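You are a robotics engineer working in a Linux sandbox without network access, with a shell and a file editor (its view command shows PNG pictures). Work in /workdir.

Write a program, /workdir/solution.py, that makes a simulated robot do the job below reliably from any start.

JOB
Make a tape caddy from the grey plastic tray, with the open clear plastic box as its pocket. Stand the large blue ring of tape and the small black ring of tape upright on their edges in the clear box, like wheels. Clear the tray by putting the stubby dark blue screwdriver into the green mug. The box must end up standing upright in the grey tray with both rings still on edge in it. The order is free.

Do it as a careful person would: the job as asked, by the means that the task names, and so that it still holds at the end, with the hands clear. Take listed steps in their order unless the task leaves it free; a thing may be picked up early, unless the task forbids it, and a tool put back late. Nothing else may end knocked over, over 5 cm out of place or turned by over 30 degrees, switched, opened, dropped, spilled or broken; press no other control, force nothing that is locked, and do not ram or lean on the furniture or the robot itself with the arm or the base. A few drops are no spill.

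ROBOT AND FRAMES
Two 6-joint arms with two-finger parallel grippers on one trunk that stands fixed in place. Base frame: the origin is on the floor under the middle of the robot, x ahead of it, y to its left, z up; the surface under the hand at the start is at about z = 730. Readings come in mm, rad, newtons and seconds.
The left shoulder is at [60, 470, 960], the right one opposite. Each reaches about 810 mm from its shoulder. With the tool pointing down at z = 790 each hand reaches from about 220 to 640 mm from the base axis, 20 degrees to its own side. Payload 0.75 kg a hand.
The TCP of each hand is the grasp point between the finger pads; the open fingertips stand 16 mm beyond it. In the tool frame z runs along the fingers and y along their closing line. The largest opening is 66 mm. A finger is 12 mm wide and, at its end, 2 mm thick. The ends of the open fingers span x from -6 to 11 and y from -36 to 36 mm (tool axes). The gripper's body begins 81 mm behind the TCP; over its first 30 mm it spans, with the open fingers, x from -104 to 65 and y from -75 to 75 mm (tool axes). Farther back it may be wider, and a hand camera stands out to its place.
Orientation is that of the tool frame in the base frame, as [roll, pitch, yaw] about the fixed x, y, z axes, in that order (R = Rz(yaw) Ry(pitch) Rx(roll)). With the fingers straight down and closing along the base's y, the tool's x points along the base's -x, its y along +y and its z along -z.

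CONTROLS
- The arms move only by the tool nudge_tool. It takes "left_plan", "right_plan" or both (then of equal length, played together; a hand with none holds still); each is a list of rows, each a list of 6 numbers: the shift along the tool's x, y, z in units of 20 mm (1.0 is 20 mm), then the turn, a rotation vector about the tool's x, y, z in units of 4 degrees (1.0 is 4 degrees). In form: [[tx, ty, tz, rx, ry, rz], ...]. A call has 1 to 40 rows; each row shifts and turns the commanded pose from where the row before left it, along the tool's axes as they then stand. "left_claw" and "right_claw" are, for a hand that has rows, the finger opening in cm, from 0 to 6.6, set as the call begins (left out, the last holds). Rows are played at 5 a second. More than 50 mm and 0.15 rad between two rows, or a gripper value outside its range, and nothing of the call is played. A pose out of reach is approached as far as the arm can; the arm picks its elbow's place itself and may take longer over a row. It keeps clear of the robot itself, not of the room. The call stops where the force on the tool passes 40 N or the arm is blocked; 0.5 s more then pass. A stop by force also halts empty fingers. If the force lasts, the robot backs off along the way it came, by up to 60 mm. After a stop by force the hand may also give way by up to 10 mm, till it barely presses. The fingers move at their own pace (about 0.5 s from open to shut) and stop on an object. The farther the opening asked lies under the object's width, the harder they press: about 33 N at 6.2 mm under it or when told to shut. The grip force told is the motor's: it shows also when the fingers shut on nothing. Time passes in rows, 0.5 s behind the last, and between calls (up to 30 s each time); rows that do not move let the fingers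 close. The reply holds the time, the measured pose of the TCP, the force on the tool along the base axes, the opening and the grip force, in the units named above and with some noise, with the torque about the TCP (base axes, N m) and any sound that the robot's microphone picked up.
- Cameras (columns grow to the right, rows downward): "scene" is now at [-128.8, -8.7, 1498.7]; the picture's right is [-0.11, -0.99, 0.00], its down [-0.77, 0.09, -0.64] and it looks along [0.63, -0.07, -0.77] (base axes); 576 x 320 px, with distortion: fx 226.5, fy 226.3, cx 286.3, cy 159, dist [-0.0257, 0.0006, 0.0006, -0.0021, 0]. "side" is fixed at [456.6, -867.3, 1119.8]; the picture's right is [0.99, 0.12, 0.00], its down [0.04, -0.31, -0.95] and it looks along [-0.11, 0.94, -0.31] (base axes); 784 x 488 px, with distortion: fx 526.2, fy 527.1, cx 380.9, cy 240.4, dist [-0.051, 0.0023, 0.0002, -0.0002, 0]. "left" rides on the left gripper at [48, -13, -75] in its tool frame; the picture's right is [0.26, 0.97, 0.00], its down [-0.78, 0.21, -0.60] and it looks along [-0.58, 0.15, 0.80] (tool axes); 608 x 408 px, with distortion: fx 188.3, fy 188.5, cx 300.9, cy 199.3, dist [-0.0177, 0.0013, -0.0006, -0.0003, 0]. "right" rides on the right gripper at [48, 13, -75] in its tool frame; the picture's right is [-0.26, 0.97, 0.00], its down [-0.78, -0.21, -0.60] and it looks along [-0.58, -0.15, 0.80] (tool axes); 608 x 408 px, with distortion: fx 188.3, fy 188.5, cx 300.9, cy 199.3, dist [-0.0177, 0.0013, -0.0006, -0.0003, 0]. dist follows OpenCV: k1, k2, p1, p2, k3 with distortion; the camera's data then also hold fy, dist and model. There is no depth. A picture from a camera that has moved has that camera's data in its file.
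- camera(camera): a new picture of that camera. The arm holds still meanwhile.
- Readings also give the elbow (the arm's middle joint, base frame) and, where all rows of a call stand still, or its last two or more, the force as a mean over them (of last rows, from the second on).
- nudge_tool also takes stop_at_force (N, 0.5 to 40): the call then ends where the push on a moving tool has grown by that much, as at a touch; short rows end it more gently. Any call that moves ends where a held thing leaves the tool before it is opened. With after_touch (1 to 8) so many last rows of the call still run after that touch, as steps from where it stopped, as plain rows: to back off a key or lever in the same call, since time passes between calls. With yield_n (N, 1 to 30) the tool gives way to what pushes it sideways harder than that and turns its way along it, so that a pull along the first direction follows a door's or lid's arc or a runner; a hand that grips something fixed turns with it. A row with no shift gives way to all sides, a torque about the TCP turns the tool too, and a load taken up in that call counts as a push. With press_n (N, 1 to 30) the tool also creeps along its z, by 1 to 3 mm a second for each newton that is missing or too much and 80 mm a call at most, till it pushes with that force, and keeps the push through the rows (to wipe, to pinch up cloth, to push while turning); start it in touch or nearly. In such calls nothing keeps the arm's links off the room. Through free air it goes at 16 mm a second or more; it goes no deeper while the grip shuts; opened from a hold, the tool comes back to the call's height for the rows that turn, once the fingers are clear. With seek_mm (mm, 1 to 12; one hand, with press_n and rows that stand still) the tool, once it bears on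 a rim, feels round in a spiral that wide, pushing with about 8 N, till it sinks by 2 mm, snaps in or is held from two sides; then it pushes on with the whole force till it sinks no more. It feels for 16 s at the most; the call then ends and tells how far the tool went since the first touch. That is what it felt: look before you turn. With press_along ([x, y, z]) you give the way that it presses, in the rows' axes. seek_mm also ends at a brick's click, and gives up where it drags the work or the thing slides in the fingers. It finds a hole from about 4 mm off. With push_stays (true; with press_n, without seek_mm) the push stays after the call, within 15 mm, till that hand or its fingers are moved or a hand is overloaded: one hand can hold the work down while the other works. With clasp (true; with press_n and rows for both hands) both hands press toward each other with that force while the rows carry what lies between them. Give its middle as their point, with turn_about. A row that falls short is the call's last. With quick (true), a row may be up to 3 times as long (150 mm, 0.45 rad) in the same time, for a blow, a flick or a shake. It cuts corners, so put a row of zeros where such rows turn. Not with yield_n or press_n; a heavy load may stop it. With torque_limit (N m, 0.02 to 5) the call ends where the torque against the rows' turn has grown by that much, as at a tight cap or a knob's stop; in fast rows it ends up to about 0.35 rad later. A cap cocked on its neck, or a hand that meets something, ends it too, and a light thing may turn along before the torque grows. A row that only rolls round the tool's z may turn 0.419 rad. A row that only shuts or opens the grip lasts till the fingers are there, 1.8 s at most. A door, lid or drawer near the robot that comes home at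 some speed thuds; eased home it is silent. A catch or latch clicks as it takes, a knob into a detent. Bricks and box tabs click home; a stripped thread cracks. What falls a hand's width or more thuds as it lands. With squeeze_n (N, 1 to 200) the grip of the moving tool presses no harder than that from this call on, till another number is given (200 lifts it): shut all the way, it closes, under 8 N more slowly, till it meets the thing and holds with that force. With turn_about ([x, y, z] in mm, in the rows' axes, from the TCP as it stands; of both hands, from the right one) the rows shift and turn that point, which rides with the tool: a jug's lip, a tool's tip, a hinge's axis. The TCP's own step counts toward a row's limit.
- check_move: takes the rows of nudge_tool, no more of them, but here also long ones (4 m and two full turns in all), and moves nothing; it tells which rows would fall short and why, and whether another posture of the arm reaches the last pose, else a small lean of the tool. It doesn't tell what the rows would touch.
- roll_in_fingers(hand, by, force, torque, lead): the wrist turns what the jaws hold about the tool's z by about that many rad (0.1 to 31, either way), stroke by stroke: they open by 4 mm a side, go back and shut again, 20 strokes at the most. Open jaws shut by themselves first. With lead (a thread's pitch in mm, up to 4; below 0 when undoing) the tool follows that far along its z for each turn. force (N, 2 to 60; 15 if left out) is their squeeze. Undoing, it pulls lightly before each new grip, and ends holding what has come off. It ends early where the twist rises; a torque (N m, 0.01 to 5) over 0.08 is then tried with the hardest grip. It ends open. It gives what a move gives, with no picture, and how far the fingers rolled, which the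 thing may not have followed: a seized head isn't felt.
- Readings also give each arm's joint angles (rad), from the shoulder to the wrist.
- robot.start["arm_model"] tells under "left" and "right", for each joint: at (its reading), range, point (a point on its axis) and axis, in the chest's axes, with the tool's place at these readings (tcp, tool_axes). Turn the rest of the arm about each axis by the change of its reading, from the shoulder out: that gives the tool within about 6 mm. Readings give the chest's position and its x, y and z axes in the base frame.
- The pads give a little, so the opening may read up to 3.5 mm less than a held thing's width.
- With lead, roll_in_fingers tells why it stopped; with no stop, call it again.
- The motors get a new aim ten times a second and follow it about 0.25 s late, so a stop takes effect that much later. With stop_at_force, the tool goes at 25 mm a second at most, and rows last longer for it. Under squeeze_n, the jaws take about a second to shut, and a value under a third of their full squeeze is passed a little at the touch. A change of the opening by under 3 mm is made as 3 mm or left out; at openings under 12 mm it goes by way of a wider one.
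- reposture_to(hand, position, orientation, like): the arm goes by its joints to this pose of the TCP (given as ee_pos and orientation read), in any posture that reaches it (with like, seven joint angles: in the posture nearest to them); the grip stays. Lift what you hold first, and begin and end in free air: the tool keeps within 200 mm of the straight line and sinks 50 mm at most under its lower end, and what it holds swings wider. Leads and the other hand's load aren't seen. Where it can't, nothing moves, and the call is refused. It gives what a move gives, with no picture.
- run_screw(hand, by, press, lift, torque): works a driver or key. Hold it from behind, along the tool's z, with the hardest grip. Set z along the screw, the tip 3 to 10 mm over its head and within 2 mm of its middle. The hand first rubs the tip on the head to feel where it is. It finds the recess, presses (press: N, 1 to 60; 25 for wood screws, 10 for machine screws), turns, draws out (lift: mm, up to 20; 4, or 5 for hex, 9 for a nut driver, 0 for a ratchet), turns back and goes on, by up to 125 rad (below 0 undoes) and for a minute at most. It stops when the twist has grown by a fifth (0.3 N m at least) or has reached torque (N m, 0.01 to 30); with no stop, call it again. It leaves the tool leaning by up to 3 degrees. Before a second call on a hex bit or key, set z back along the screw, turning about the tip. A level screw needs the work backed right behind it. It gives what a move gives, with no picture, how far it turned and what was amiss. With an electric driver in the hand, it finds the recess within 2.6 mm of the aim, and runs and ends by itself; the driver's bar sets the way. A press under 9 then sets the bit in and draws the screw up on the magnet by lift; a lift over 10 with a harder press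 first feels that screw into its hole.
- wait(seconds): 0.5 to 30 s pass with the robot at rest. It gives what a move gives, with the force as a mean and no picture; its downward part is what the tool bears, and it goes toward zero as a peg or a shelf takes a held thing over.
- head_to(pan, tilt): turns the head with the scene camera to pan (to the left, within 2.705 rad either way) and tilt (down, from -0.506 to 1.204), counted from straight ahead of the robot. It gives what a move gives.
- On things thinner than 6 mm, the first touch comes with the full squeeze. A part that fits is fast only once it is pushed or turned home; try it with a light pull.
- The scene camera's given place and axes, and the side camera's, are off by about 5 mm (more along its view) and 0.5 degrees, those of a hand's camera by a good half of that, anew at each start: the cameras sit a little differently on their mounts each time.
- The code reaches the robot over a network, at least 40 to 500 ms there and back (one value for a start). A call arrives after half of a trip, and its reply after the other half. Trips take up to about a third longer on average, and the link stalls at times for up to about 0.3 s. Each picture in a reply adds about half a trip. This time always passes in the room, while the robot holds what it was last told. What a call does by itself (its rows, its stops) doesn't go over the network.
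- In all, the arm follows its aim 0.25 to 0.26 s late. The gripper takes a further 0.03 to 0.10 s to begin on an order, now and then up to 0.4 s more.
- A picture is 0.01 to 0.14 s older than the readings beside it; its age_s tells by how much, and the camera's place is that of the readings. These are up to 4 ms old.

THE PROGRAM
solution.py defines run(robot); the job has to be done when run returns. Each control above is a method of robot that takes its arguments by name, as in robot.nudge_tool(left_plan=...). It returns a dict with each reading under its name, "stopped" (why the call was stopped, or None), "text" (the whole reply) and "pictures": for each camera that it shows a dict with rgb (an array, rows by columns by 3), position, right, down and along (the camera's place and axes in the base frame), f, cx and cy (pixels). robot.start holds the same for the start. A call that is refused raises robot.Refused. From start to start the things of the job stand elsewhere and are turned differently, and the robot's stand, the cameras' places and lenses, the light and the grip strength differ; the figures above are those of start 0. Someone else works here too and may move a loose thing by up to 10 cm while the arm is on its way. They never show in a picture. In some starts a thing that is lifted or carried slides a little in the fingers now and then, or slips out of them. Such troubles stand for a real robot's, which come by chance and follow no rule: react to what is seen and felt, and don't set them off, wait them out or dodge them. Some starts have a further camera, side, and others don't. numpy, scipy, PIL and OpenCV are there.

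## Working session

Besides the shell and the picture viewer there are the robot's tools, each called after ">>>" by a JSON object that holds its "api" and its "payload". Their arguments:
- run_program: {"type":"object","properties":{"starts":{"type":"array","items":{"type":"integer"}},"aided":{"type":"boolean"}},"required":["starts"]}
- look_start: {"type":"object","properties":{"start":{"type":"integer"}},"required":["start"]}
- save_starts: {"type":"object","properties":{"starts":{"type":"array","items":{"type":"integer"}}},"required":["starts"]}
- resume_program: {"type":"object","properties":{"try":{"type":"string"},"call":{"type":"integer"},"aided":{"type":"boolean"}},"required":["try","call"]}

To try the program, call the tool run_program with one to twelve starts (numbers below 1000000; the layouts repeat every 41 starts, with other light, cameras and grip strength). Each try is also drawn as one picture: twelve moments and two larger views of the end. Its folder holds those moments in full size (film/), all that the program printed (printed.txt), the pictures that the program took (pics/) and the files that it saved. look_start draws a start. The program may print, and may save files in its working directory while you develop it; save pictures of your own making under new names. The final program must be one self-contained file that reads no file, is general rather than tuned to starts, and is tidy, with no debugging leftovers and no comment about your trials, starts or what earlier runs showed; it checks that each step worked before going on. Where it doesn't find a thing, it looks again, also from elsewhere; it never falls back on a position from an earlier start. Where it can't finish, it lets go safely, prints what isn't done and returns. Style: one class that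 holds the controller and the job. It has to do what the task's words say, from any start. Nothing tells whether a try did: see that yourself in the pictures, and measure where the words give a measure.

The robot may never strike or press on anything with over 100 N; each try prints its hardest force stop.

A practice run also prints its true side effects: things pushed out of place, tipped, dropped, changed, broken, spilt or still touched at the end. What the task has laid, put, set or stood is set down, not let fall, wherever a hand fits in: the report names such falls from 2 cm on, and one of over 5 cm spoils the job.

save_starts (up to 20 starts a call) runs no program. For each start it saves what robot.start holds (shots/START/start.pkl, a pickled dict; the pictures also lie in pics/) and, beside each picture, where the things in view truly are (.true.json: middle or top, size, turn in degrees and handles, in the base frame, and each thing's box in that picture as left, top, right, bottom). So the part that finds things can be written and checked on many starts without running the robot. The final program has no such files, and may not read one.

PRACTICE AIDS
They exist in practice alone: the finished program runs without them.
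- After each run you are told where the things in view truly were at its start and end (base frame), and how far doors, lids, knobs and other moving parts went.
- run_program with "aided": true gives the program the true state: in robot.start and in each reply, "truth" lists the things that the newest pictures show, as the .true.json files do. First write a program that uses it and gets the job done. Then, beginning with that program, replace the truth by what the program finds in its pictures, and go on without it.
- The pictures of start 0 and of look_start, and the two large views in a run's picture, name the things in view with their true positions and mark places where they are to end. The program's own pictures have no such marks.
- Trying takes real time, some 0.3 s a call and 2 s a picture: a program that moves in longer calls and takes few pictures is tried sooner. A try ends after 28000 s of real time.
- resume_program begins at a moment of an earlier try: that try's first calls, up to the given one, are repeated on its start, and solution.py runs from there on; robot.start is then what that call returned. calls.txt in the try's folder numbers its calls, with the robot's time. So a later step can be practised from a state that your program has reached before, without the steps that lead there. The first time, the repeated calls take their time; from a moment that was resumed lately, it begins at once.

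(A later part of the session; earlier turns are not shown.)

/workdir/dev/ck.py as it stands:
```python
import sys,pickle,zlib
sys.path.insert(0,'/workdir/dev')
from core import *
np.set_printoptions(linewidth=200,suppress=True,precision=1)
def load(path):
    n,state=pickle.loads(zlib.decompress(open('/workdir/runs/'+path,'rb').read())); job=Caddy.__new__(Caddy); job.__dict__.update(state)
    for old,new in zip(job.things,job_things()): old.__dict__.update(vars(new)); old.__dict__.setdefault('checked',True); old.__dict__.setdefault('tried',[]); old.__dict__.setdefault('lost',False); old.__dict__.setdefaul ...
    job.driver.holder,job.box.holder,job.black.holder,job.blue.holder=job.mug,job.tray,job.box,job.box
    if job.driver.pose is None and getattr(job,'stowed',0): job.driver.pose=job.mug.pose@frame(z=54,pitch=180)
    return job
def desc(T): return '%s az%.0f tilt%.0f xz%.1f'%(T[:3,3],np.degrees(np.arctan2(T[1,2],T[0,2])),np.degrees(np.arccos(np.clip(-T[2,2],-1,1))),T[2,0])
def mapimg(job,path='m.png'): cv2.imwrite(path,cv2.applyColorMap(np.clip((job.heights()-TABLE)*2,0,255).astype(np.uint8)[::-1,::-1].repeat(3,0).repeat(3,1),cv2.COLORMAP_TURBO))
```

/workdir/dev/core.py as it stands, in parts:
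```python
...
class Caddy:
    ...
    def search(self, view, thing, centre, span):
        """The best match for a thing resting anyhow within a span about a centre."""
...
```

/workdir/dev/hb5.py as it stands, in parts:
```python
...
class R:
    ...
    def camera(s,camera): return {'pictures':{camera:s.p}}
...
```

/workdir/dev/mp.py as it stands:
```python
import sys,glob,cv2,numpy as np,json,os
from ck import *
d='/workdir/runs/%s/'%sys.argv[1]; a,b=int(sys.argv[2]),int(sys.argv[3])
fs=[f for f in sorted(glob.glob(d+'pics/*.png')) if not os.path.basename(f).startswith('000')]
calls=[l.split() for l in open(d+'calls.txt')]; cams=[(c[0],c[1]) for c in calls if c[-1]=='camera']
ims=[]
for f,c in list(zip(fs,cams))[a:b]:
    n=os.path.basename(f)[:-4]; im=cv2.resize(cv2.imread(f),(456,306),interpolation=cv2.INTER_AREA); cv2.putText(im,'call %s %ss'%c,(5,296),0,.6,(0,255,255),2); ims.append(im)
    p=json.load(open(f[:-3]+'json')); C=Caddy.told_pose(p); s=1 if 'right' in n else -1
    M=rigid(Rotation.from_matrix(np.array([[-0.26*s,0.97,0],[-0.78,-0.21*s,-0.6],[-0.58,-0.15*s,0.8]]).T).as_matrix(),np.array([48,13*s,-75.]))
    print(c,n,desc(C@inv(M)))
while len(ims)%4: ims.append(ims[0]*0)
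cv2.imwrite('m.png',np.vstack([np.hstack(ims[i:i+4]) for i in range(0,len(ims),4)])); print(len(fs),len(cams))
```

View /workdir/dev/m.png

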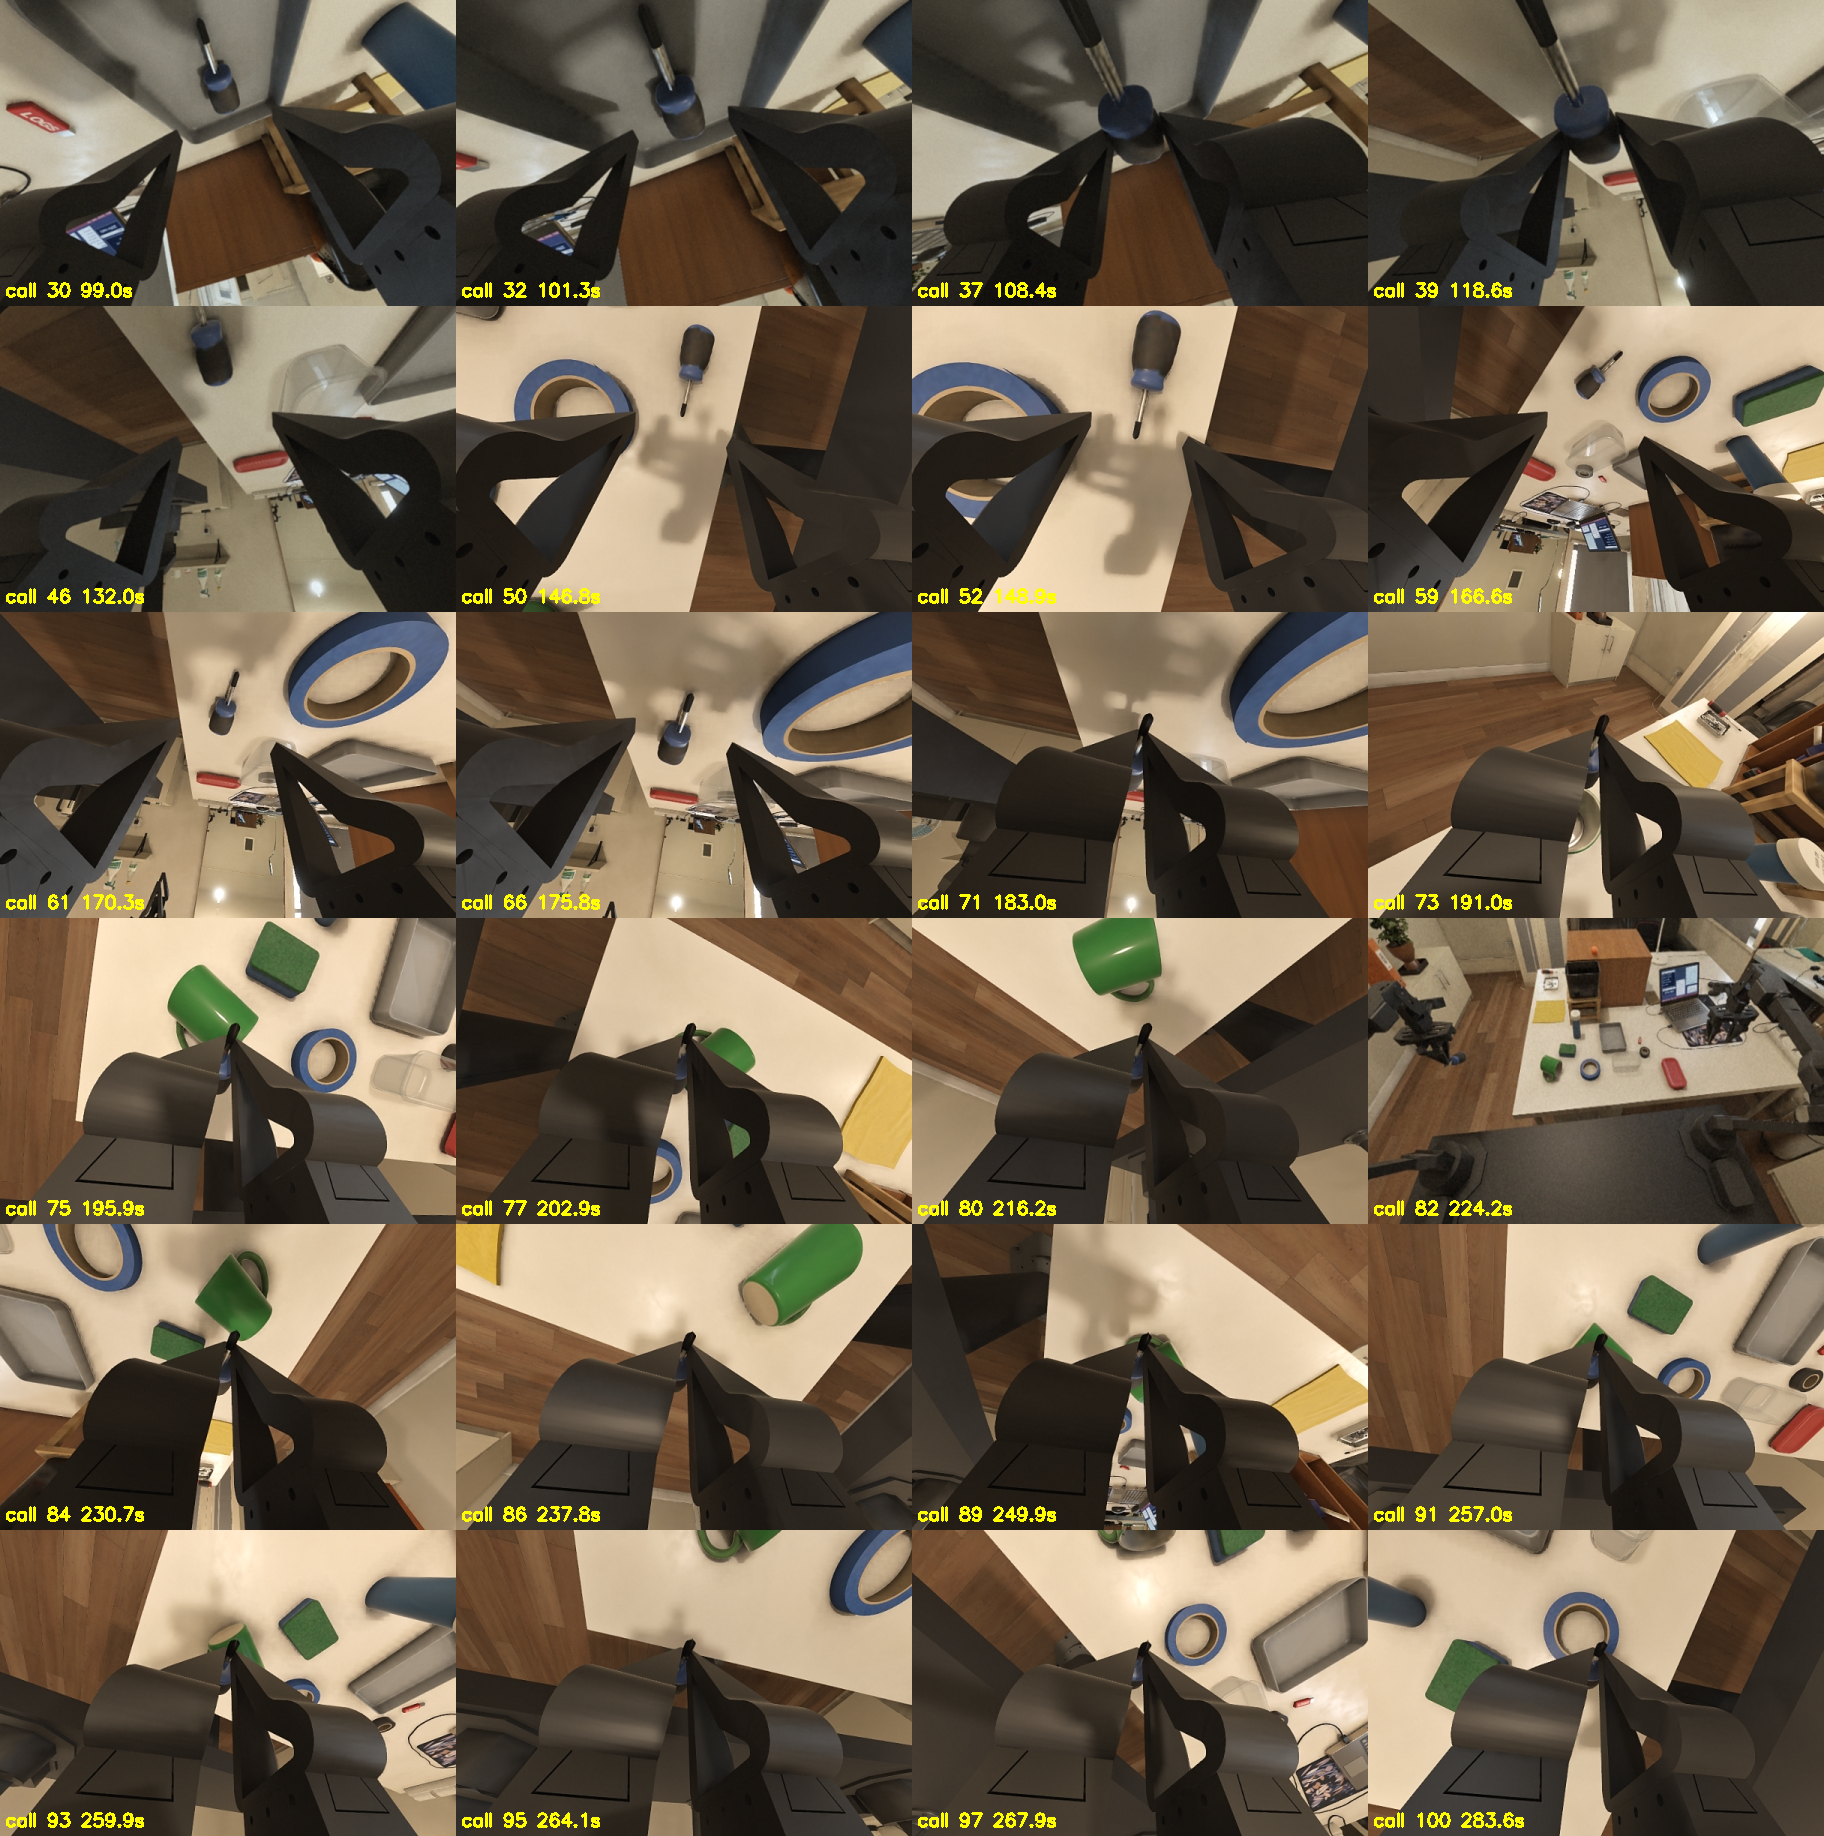

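>>> {"api": "save_starts", "payload": {"starts": [329,330]}}

```text
shots/329: start.pkl, pics/000_scene.true.json, pics/000_right.true.json, pics/000_left.true.json, pics/000_side.true.json
shots/330: start.pkl, pics/000_scene.true.json, pics/000_right.true.json, pics/000_left.true.json, pics/000_side.true.json
```

```bash
cd /workdir/dev; python3 mp.py 053_start330 11 35
```

```text
('32', '105.0') 042_right [ 304.  -735.7  894.6] az85 tilt33 xz0.5
('34', '109.1') 044_right [ 463.8 -673.9  891.3] az28 tilt29 xz0.5
('36', '113.5') 047_right [ 346.4 -415.7  914.3] az-127 tilt19 xz-0.3
('38', '116.9') 049_right [ 571.5 -425.5  874.2] az-128 tilt19 xz-0.3
('40', '121.7') 052_right [ 295.1 -231.7  911.3] az-55 tilt17 xz-0.3
('43', '134.0') 056_right [ 467.9 -262.8  890.4] az-7 tilt29 xz0.5
('45', '137.1') 058_right [ 564.3 -253.4  925.7] az-12 tilt12 xz0.2
('47', '141.9') 061_right [ 588.6 -256.2  823. ] az-8 tilt25 xz0.4
('49', '144.2') 063_right [ 618.8 -255.3  783. ] az-7 tilt25 xz0.4
('54', '151.5') 069_right [ 635.9 -258.1  783.1] az-7 tilt25 xz0.4
('56', '159.7') 072_right [444.3  10.3 772.7] az6 tilt25 xz0.4
('63', '172.3') 080_right [437.9   8.2 849.6] az6 tilt24 xz0.4
('68', '195.3') 087_left [342.6  -7.  836.1] az10 tilt24 xz0.4
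('70', '197.8') 089_left [364.2   0.9 784. ] az8 tilt24 xz0.4
('77', '211.6') 097_left [441.   51.8 950.3] az-110 tilt18 xz-0.3
('79', '219.9') 100_left [316.1  -2.1 835.3] az1 tilt34 xz-0.6
('84', '225.8') 105_left [341.7  -2.6 783.4] az5 tilt34 xz-0.6
('89', '233.7') 111_left [363.   -1.7 788.3] az5 tilt34 xz-0.6
('92', '245.9') 115_left [552.  187.8 921.2] az41 tilt27 xz0.5
('95', '262.9') 119_left [588.5 314.5 917.1] az-60 tilt32 xz0.5
('98', '280.4') 123_left [569.3 197.4 951.1] az39 tilt64 xz0.9
('107', '297.8') 133_left [551.2 183.1 936.7] az41 tilt66 xz0.9
('109', '303.1') 135_left [455.4 184.6 911.2] az-4 tilt30 xz0.5
('111', '309.6') 137_left [560.6 233.3 929. ] az-99 tilt17 xz-0.3
100 100
```

View /workdir/dev/m.png

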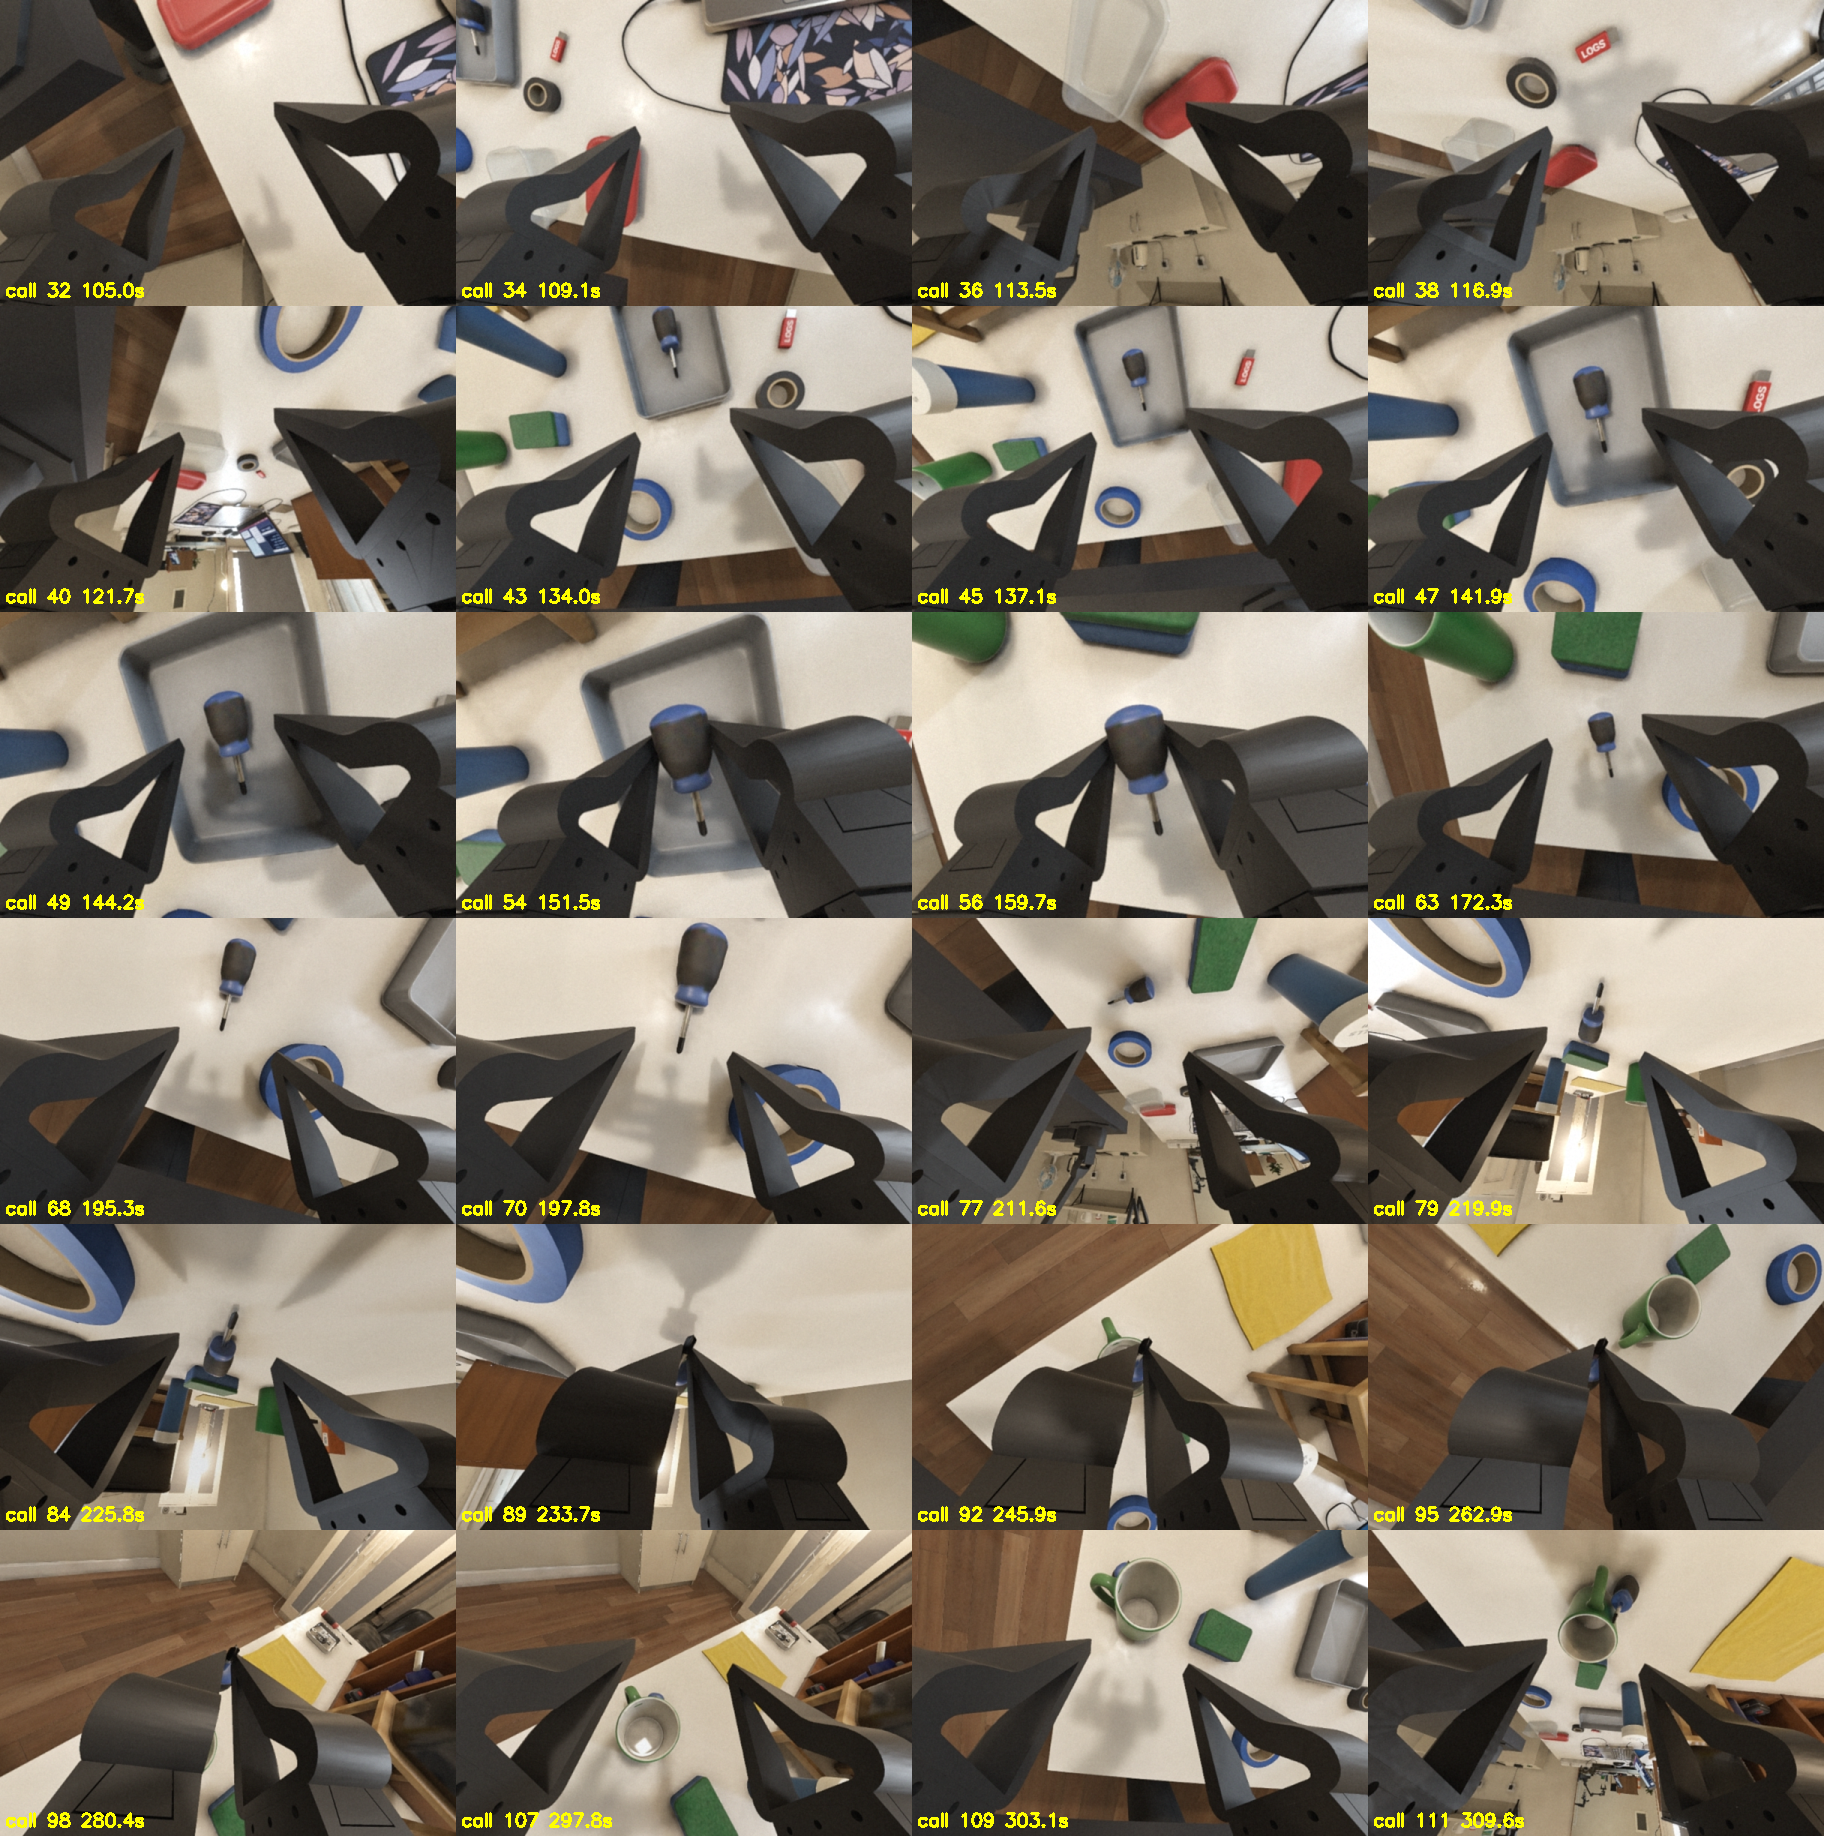

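```bash
cd /workdir/dev; cat > st.py <<'E'
import glob,re,collections
rows=[]
for f in sorted(glob.glob('/workdir/runs/03[3-9]*/log.txt')+glob.glob('/workdir/runs/0[45]*/log.txt')):
    t=open(f).read()
    for part in re.split(r'\n\s*\d+ STEP ',t)[1:]:
        m=re.search(r'PLAN screwdriver (\w+) (\w+) hold (\d) cost ([\d.]+) .*tilt(\d+) xz(\S+)',part)
        if not m: continue
        g=re.search(r'(\d+)   glide \w (\[.*?\]) az\S+ tilt\d+ xz\S+ err (\[.*?\]) .*\n\s*\d+   fingers 0 (\S+)',part)
        if not g: continue
        held=re.findall(r'HELD (\S+)/(\S+) n\d+ rot\[(.*?)\] sh\[(.*?)\]',part)
        fails=re.findall(r'\d FAILED (.*)',part)+re.findall(r'PLACE FAILED (.*)',part)
        rows.append(dict(run=f.split('/')[-2],hand=m[1],goal=m[2],hold=m[3],tilt=int(m[5]),xz=float(m[6]),err=g[3],w=g[4],held=held,fails=fails,drop='DROPPED' in part))
C=collections.defaultdict(list)
for r in rows:
    if not r['drop']: C[r['hold'],r['xz']>0,r['goal'],r['hand']].append(r)
for k,v in sorted(C.items()): print(k,len(v),'slipped',sum(any('slipped' in x for x in r['fails']) for r in v),'other',sum(any('slipped' not in x for x in r['fails']) for r in v))
for r in rows:
    if r['drop']: continue
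    if any('slipped' in x for x in r['fails']) or (r['hold']=='1' and r['xz']<0): print(r['run'],r['hand'],r['goal'],r['hold'],r['tilt'],r['xz'],r['err'],r['w'],[(h[0],h[2].split()[1]) for h in r['held']],set(x[:22] for x in r['fails']))
E
python3 st.py
```

```text
('0', False, 'table', 'left') 3 slipped 0 other 0
('0', False, 'table', 'right') 53 slipped 3 other 1
('0', True, 'table', 'left') 1 slipped 0 other 0
('0', True, 'table', 'right') 19 slipped 0 other 0
('1', False, 'final', 'left') 5 slipped 1 other 2
('1', True, 'final', 'left') 103 slipped 7 other 2
('1', True, 'table', 'right') 40 slipped 1 other 0
034_start111 left final 1 25 0.4 [ 1.  -0.8  1.9] 5.0 [] {'the screwdriver slippe'}
034_start111 left final 1 25 -0.4 [ 1.   0.6 -0.1] 5.3 [('0.99', '-6.'), ('0.95', '0.5'), ('0.93', '-0.3'), ('0.92', '-0.')] set()
035_start130 left final 1 25 -0.4 [-0.4  0.3 -0.4] 5.2 [('0.48', '-0.'), ('0.31', '-0.'), ('0.39', '-0.'), ('0.31', '-0.')] set()
035_start136 left final 1 27 0.4 [ 0.2 -0.5  0.6] 5.0 [] {'the screwdriver slippe'}
036_start147 right table 0 36 -0.6 [-0.1 -0.4 -0.3] 34.0 [] {'the screwdriver slippe'}
040_start64 left final 1 25 0.4 [-0.5  0.4 -0.1] 5.0 [('0.86', '5.2')] {'the screwdriver slippe'}
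041_start42 right table 0 42 -0.7 [ 0.1 -0.4  0.7] 34.6 [('0.48', '0.')] {'the screwdriver slippe'}
042_start156 left final 1 30 0.5 [-0.6 -1.  -0.9] 5.0 [] {'the screwdriver slippe'}
042_start156 left final 1 25 -0.4 [ 0.1 -0.7  0.2] 5.2 [('0.64', '-38.1')] {'the screwdriver slippe', 'there is no way to set'}
042_start156 left final 1 30 0.5 [-0.4 -0.1 -0.3] 5.0 [] {'the screwdriver slippe'}
047_start161 right table 1 30 0.5 [1.6 0.8 3.5] 5.3 [] {'the screwdriver slippe'}
047_start216 left final 1 31 0.5 [ 0.3  1.5 -0.5] 5.1 [] {'the screwdriver slippe'}
048_start125 left final 1 27 0.4 [ 0.3 -0.   0.6] 5.2 [] {'the screwdriver slippe'}
048_start125 left final 1 27 -0.4 [-0.5  0.1  0.4] 5.2 [('0.63', '-28.9'), ('0.63', '-26.1'), ('0.61', '2.1'), ('0.88', '30.'), ('0.87', '5.3')] {'there is no way to set'}
051_start147 right table 0 30 -0.5 [2.1 1.4 4.5] 33.3 [('0.69', '-3.2')] {'the screwdriver slippe'}
051_start311 left final 1 30 -0.5 [-0.5 -0.6  0. ] 5.1 [('0.41', '-0.'), ('0.87', '-5.5'), ('0.30', '-0.'), ('0.38', '-0.')] set()
```

```bash
cd /workdir/dev; python3 mp.py 053_start329 0 200 > /tmp/l.txt; grep -n right /tmp/l.txt | tail -42 | cut -c1-100
```

```text
60:('160', '438.9') 192_right [ 511.8 -272.1  906.3] az21 tilt13 xz-0.2
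61:('162', '443.4') 194_right [ 346.  -156.6  893.6] az-103 tilt30 xz0.5
62:('164', '448.3') 197_right [ 548.7 -496.9  911.8] az83 tilt16 xz-0.3
63:('166', '452.2') 199_right [ 326.3 -450.5  880. ] az171 tilt1 xz-0.0
64:('168', '455.4') 201_right [ 518.2 -586.4  853.8] az-62 tilt29 xz0.5
65:('170', '462.2') 203_right [ 277.1 -648.8  910.8] az4 tilt14 xz-0.2
66:('172', '469.5') 205_right [ 419.9 -197.5  862.1] az-75 tilt27 xz0.4
67:('174', '472.1') 208_right [ 429.3 -222.6  813.8] az-74 tilt27 xz0.4
68:('180', '480.3') 214_right [ 430.  -240.7  811.2] az-76 tilt27 xz0.4
69:('182', '487.9') 216_right [ 647.2 -242.4  823.6] az20 tilt25 xz0.4
70:('194', '505.9') 229_right [ 643.  -240.4  885.1] az22 tilt27 xz0.4
71:('196', '514.8') 231_right [ 516.4 -327.3  825. ] az-62 tilt34 xz0.6
72:('198', '516.7') 233_right [ 517.1 -332.6  775.9] az-63 tilt34 xz0.6
73:('204', '525.8') 240_right [ 542.8 -374.7  779.1] az-63 tilt33 xz0.6
74:('207', '538.9') 243_right [ 530.3 -377.6  792.9] az-62 tilt55 xz-0.8
75:('214', '551.7') 251_right [ 521.4 -357.3  859.3] az-62 tilt55 xz-0.8
76:('216', '559.0') 253_right [ 514.4 -397.4  878.2] az34 tilt11 xz0.2
77:('219', '562.1') 256_right [ 526.6 -386.8  826.9] az35 tilt11 xz0.2
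78:('224', '569.2') 261_right [ 531.1 -384.4  819.1] az31 tilt11 xz0.2
79:('228', '590.5') 266_right [ 648.9 -182.8  863.7] az-9 tilt35 xz0.6
80:('238', '606.5') 276_right [ 631.  -182.4  891.3] az-8 tilt35 xz0.6
81:('240', '613.1') 278_right [ 437.1 -108.3  830.1] az110 tilt32 xz-0.5
82:('242', '615.2') 280_right [432.2 -78.8 786.7] az109 tilt32 xz-0.5
83:('247', '622.1') 286_right [425.1 -59.2 782.7] az110 tilt32 xz-0.5
84:('250', '634.8') 289_right [ 694.2 -223.2  903.5] az58 tilt70 xz0.6
85:('252', '639.8') 291_right [ 585.8 -306.2  923.3] az100 tilt31 xz0.5
86:('254', '644.8') 293_right [ 695.1 -222.7  903.7] az62 tilt75 xz0.6
87:('256', '647.2') 295_right [ 688.  -221.5  916.4] az63 tilt82 xz0.5
88:('266', '662.4') 306_right [ 669.3 -304.   876.3] az63 tilt83 xz0.5
89:('269', '675.6') 309_right [ 580.4 -165.1  904.9] az-20 tilt29 xz0.5
103:('300', '765.2') 342_right [ 511.8 -267.5  910.8] az21 tilt14 xz-0.2
104:('302', '769.7') 344_right [ 348.  -155.5  894. ] az-103 tilt30 xz0.5
105:('304', '774.6') 346_right [ 548.8 -498.9  913. ] az82 tilt16 xz-0.3
106:('306', '778.1') 348_right [ 311.  -483.1  873.9] az64 tilt15 xz-0.3
107:('308', '782.5') 350_right [ 516.  -586.3  858.3] az-63 tilt30 xz0.5
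108:('311', '794.4') 354_right [ 311.4 -738.9  896.5] az80 tilt31 xz0.5
122:('342', '877.5') 386_right [ 514.4 -270.1  911. ] az22 tilt14 xz-0.2
123:('344', '882.0') 388_right [ 347.7 -155.8  892.9] az-104 tilt30 xz0.5
124:('346', '886.9') 390_right [ 551.9 -496.4  913.4] az81 tilt16 xz-0.3
125:('348', '890.4') 392_right [ 309.5 -481.   876.4] az62 tilt15 xz-0.3
126:('350', '894.8') 394_right [ 517.1 -583.9  858.5] az-62 tilt29 xz0.5
127:('353', '906.8') 397_right [ 312.7 -738.3  894.1] az80 tilt31 xz0.5
```

```bash
cd /workdir/dev; python3 mp.py 053_start329 77 89 > /dev/null
```

```text
(no output)
```

View /workdir/dev/m.png

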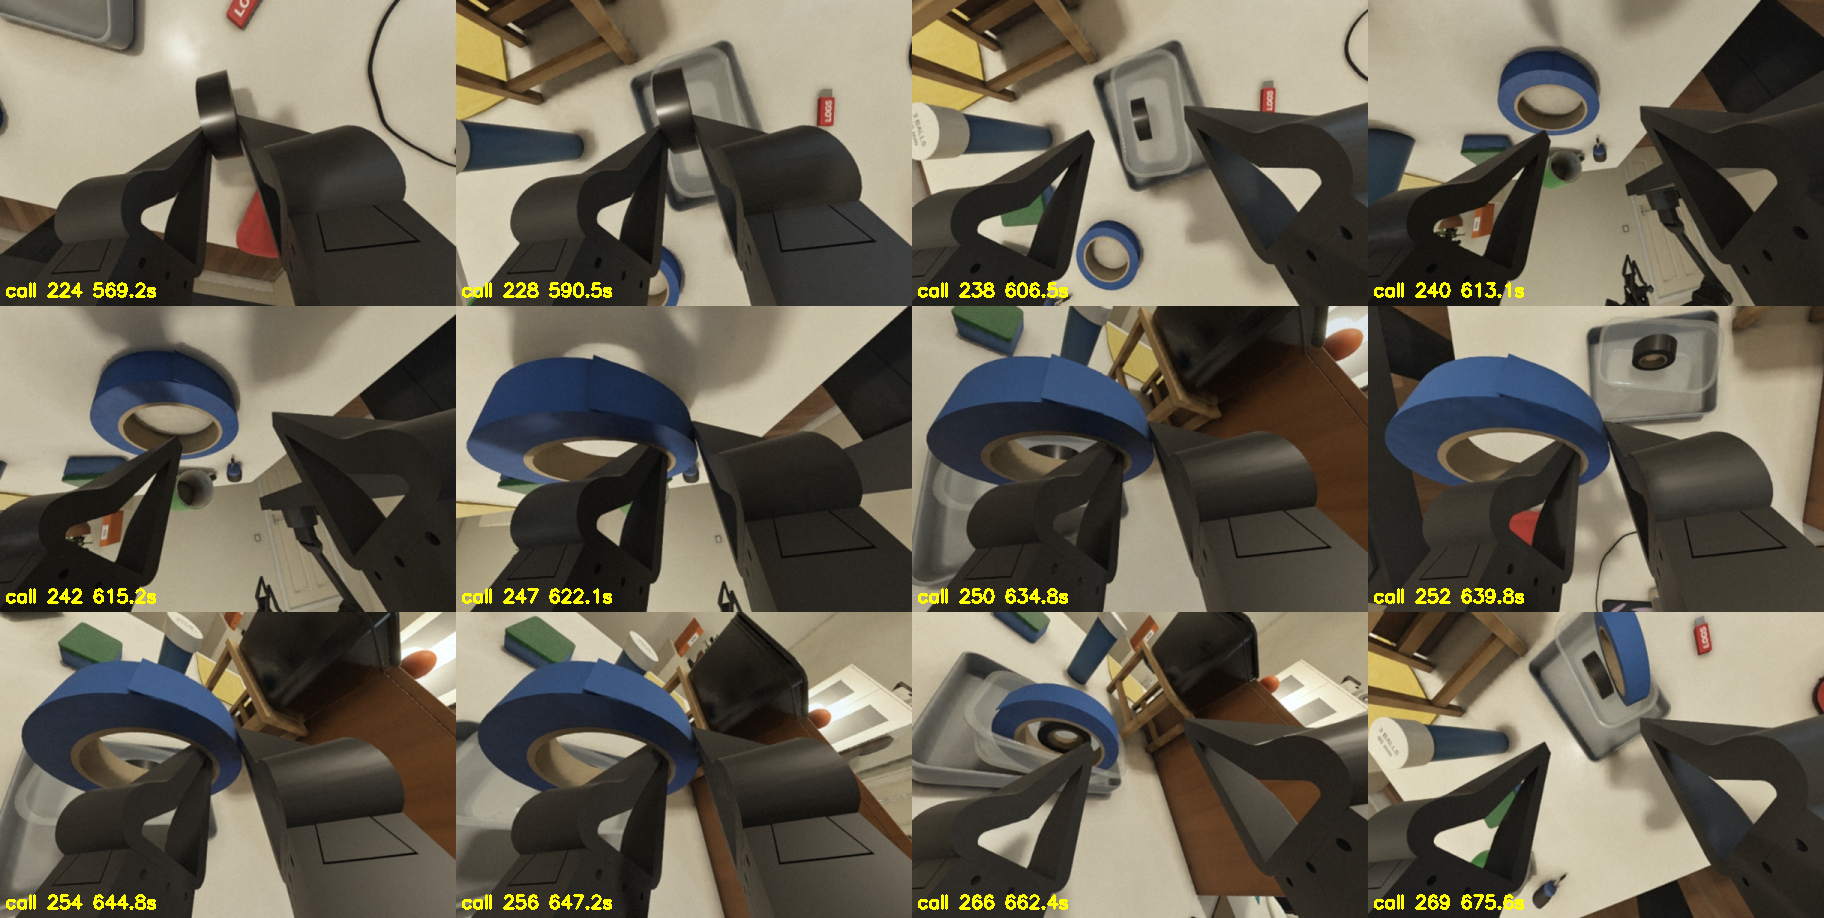

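```bash
cd /workdir; sed -n 255,268p runs/053_start329/calls.txt; cat > solution.py <<'E'
import numpy as np
from scipy.spatial.transform import Rotation
RISE=0.2
def run(robot):
    def show(tag):
        r=robot.camera(camera='right'); print(tag,[(t['name'][:6],t['centre'],t.get('tilt')) for t in r['truth'] if 'centre' in t and t['name'] in('masking tape','spares box')])
    r=robot.start; print(r['right_ee_pos'],r['right_width']); show('before')
    R=Rotation.from_euler('xyz',r['right_orientation']).as_matrix(); print(R[2].round(2))
    way=R.T@np.array([-0.05,-1,RISE])
    for k in range(4):
        r=robot.nudge_tool(right_plan=[list(way*6/20)+[0,0,0]]*2+[[0]*6]); show(str(r['right_ee_pos']))
E
```

```text
255 647.0 s nudge_tool
256 647.2 s camera
257 648.8 s nudge_tool
258 650.2 s nudge_tool
259 651.7 s nudge_tool
260 653.4 s nudge_tool
261 654.8 s nudge_tool
262 656.4 s nudge_tool
263 658.1 s nudge_tool
264 660.8 s nudge_tool
265 662.3 s nudge_tool
266 662.4 s camera
267 671.4 s nudge_tool
268 675.5 s nudge_tool
```

>>> {"api": "resume_program", "payload": {"try": "053_start329", "call": 263, "aided": true}}

```text
start 329: the program ran to its end; ended at 664 s after 9 calls; force stops 0; side effects: mug tipped; mug was pushed out of place; picture: runs/055_start329/film.png
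truly, at the start (base frame, mm): masking tape middle [466.0, -44.0, 742.0], turned -12.0 degrees; spares box top [472.0, -245.0, 734.0], turned 89.0 degrees; insulating tape middle [545.0, -378.0, 739.0], turned 6.0 degrees; stubby screwdriver middle [660.0, -200.0, 750.0], turned 180.0 degrees; mug middle [493.0, 242.0, 777.0], turned -153.0 degrees; spares box middle [472.0, -245.0, 760.0], turned 89.0 degrees; ball tray top [660.0, -200.0, 734.0], turned -90.0 degrees; sponge middle [595.0, 80.0, 746.0]; ball tube cap middle [710.0, 20.0, 868.0], turned 180.0 degrees; ball tube middle [710.0, 20.0, 797.0], turned 180.0 degrees
truly, at the end (base frame, mm): masking tape middle [654.0, -205.0, 792.0], turned 170.0 degrees; spares box top [664.0, -194.0, 738.0], turned 170.0 degrees; insulating tape middle [666.0, -181.0, 769.0], turned 172.0 degrees; stubby screwdriver middle [388.0, 113.0, 746.0], turned -78.0 degrees; mug middle [473.0, 174.0, 761.0], turned 151.0 degrees; spares box middle [664.0, -194.0, 764.0], turned 170.0 degrees; ball tray top [663.0, -199.0, 734.0], turned -90.0 degrees; ball tray middle [663.0, -199.0, 746.0], turned -90.0 degrees; usb stick middle [636.0, -375.0, 734.0], turned -110.0 degrees; ball tube middle [710.0, 20.0, 797.0], turned 180.0 degrees; ball tube cap middle [710.0, 20.0, 868.0], turned 180.0 degrees; wooden riser middle [867.0, -38.0, 809.0], turned 180.0 degrees; plastic tub middle [867.0, -38.0, 956.0], turned 180.0 degrees; sponge middle [595.0, 80.0, 746.0]; lid middle [400.0, -500.0, 748.0], turned 180.0 degrees; table tennis ball middle [992.0, -120.0, 1046.0], turned 44.0 degrees
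truly, parts that move: top pedestal drawer slides from 0 (shut) to 455 (open) mm: 0 at the start, 0 to 0 on the way, 0 at the end; middle pedestal drawer slides from 0 (shut) to 455 (open) mm: 0 at the start, 0 to 0 on the way, 0 at the end; space bar slides from 0 (shut) to 1 (open) mm: -0 at the start, -0 to -0 on the way, -0 at the end
[689.5, -222.1, 838.3] 39.8
before [('maskin', [654.0, -204.0, 792.0], 90), ('spares', [664.0, -194.0, 764.0], 0)]
[ 0.46  0.88 -0.13]
[689.8, -232.8, 835.7] [('maskin', [654.0, -205.0, 792.0], 90), ('spares', [664.0, -194.0, 764.0], 0)]
[687.9, -246.2, 830.4] [('maskin', [654.0, -205.0, 792.0], 90), ('spares', [664.0, -194.0, 764.0], 0)]
[686.7, -259.0, 827.7] [('maskin', [654.0, -205.0, 792.0], 90), ('spares', [664.0, -194.0, 764.0], 0)]
[686.1, -271.2, 825.5] [('maskin', [654.0, -205.0, 792.0], 90), ('spares', [664.0, -194.0, 764.0], 0)]
```

```bash
cd /workdir/dev; wc -l core.py; grep -n "shaft\|def unthreaded" core.py; cat ed.py
```

```text
1329 core.py
167:    shaft = frame(x=-26, z=16, yaw=[0, 0, 0, 180, 180, 180], pitch=[145, 150, 155, 205, 210, 215])
171:                         hold(rest, shaft, 36, 16, (1.5, 10), cost=np.repeat([2.5, 1], 3))])
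1018:    def unthreaded(tools, axis, length):
class Ed:
    def __init__(s,p='/workdir/dev/core.py'): s.p=p; s.s=open(p).read()
    def rep(s,a,b):
        assert s.s.count(a)==1,(s.s.count(a),a)
        s.s=s.s.replace(a,b)
    def between(s,a,b,new):
        i=s.s.index(a); j=s.s.index(b,i+1); assert s.s.count(a)==1,a
        s.s=s.s[:i]+new+s.s[j:]
    def save(s): open(s.p,'w').write(s.s)
```

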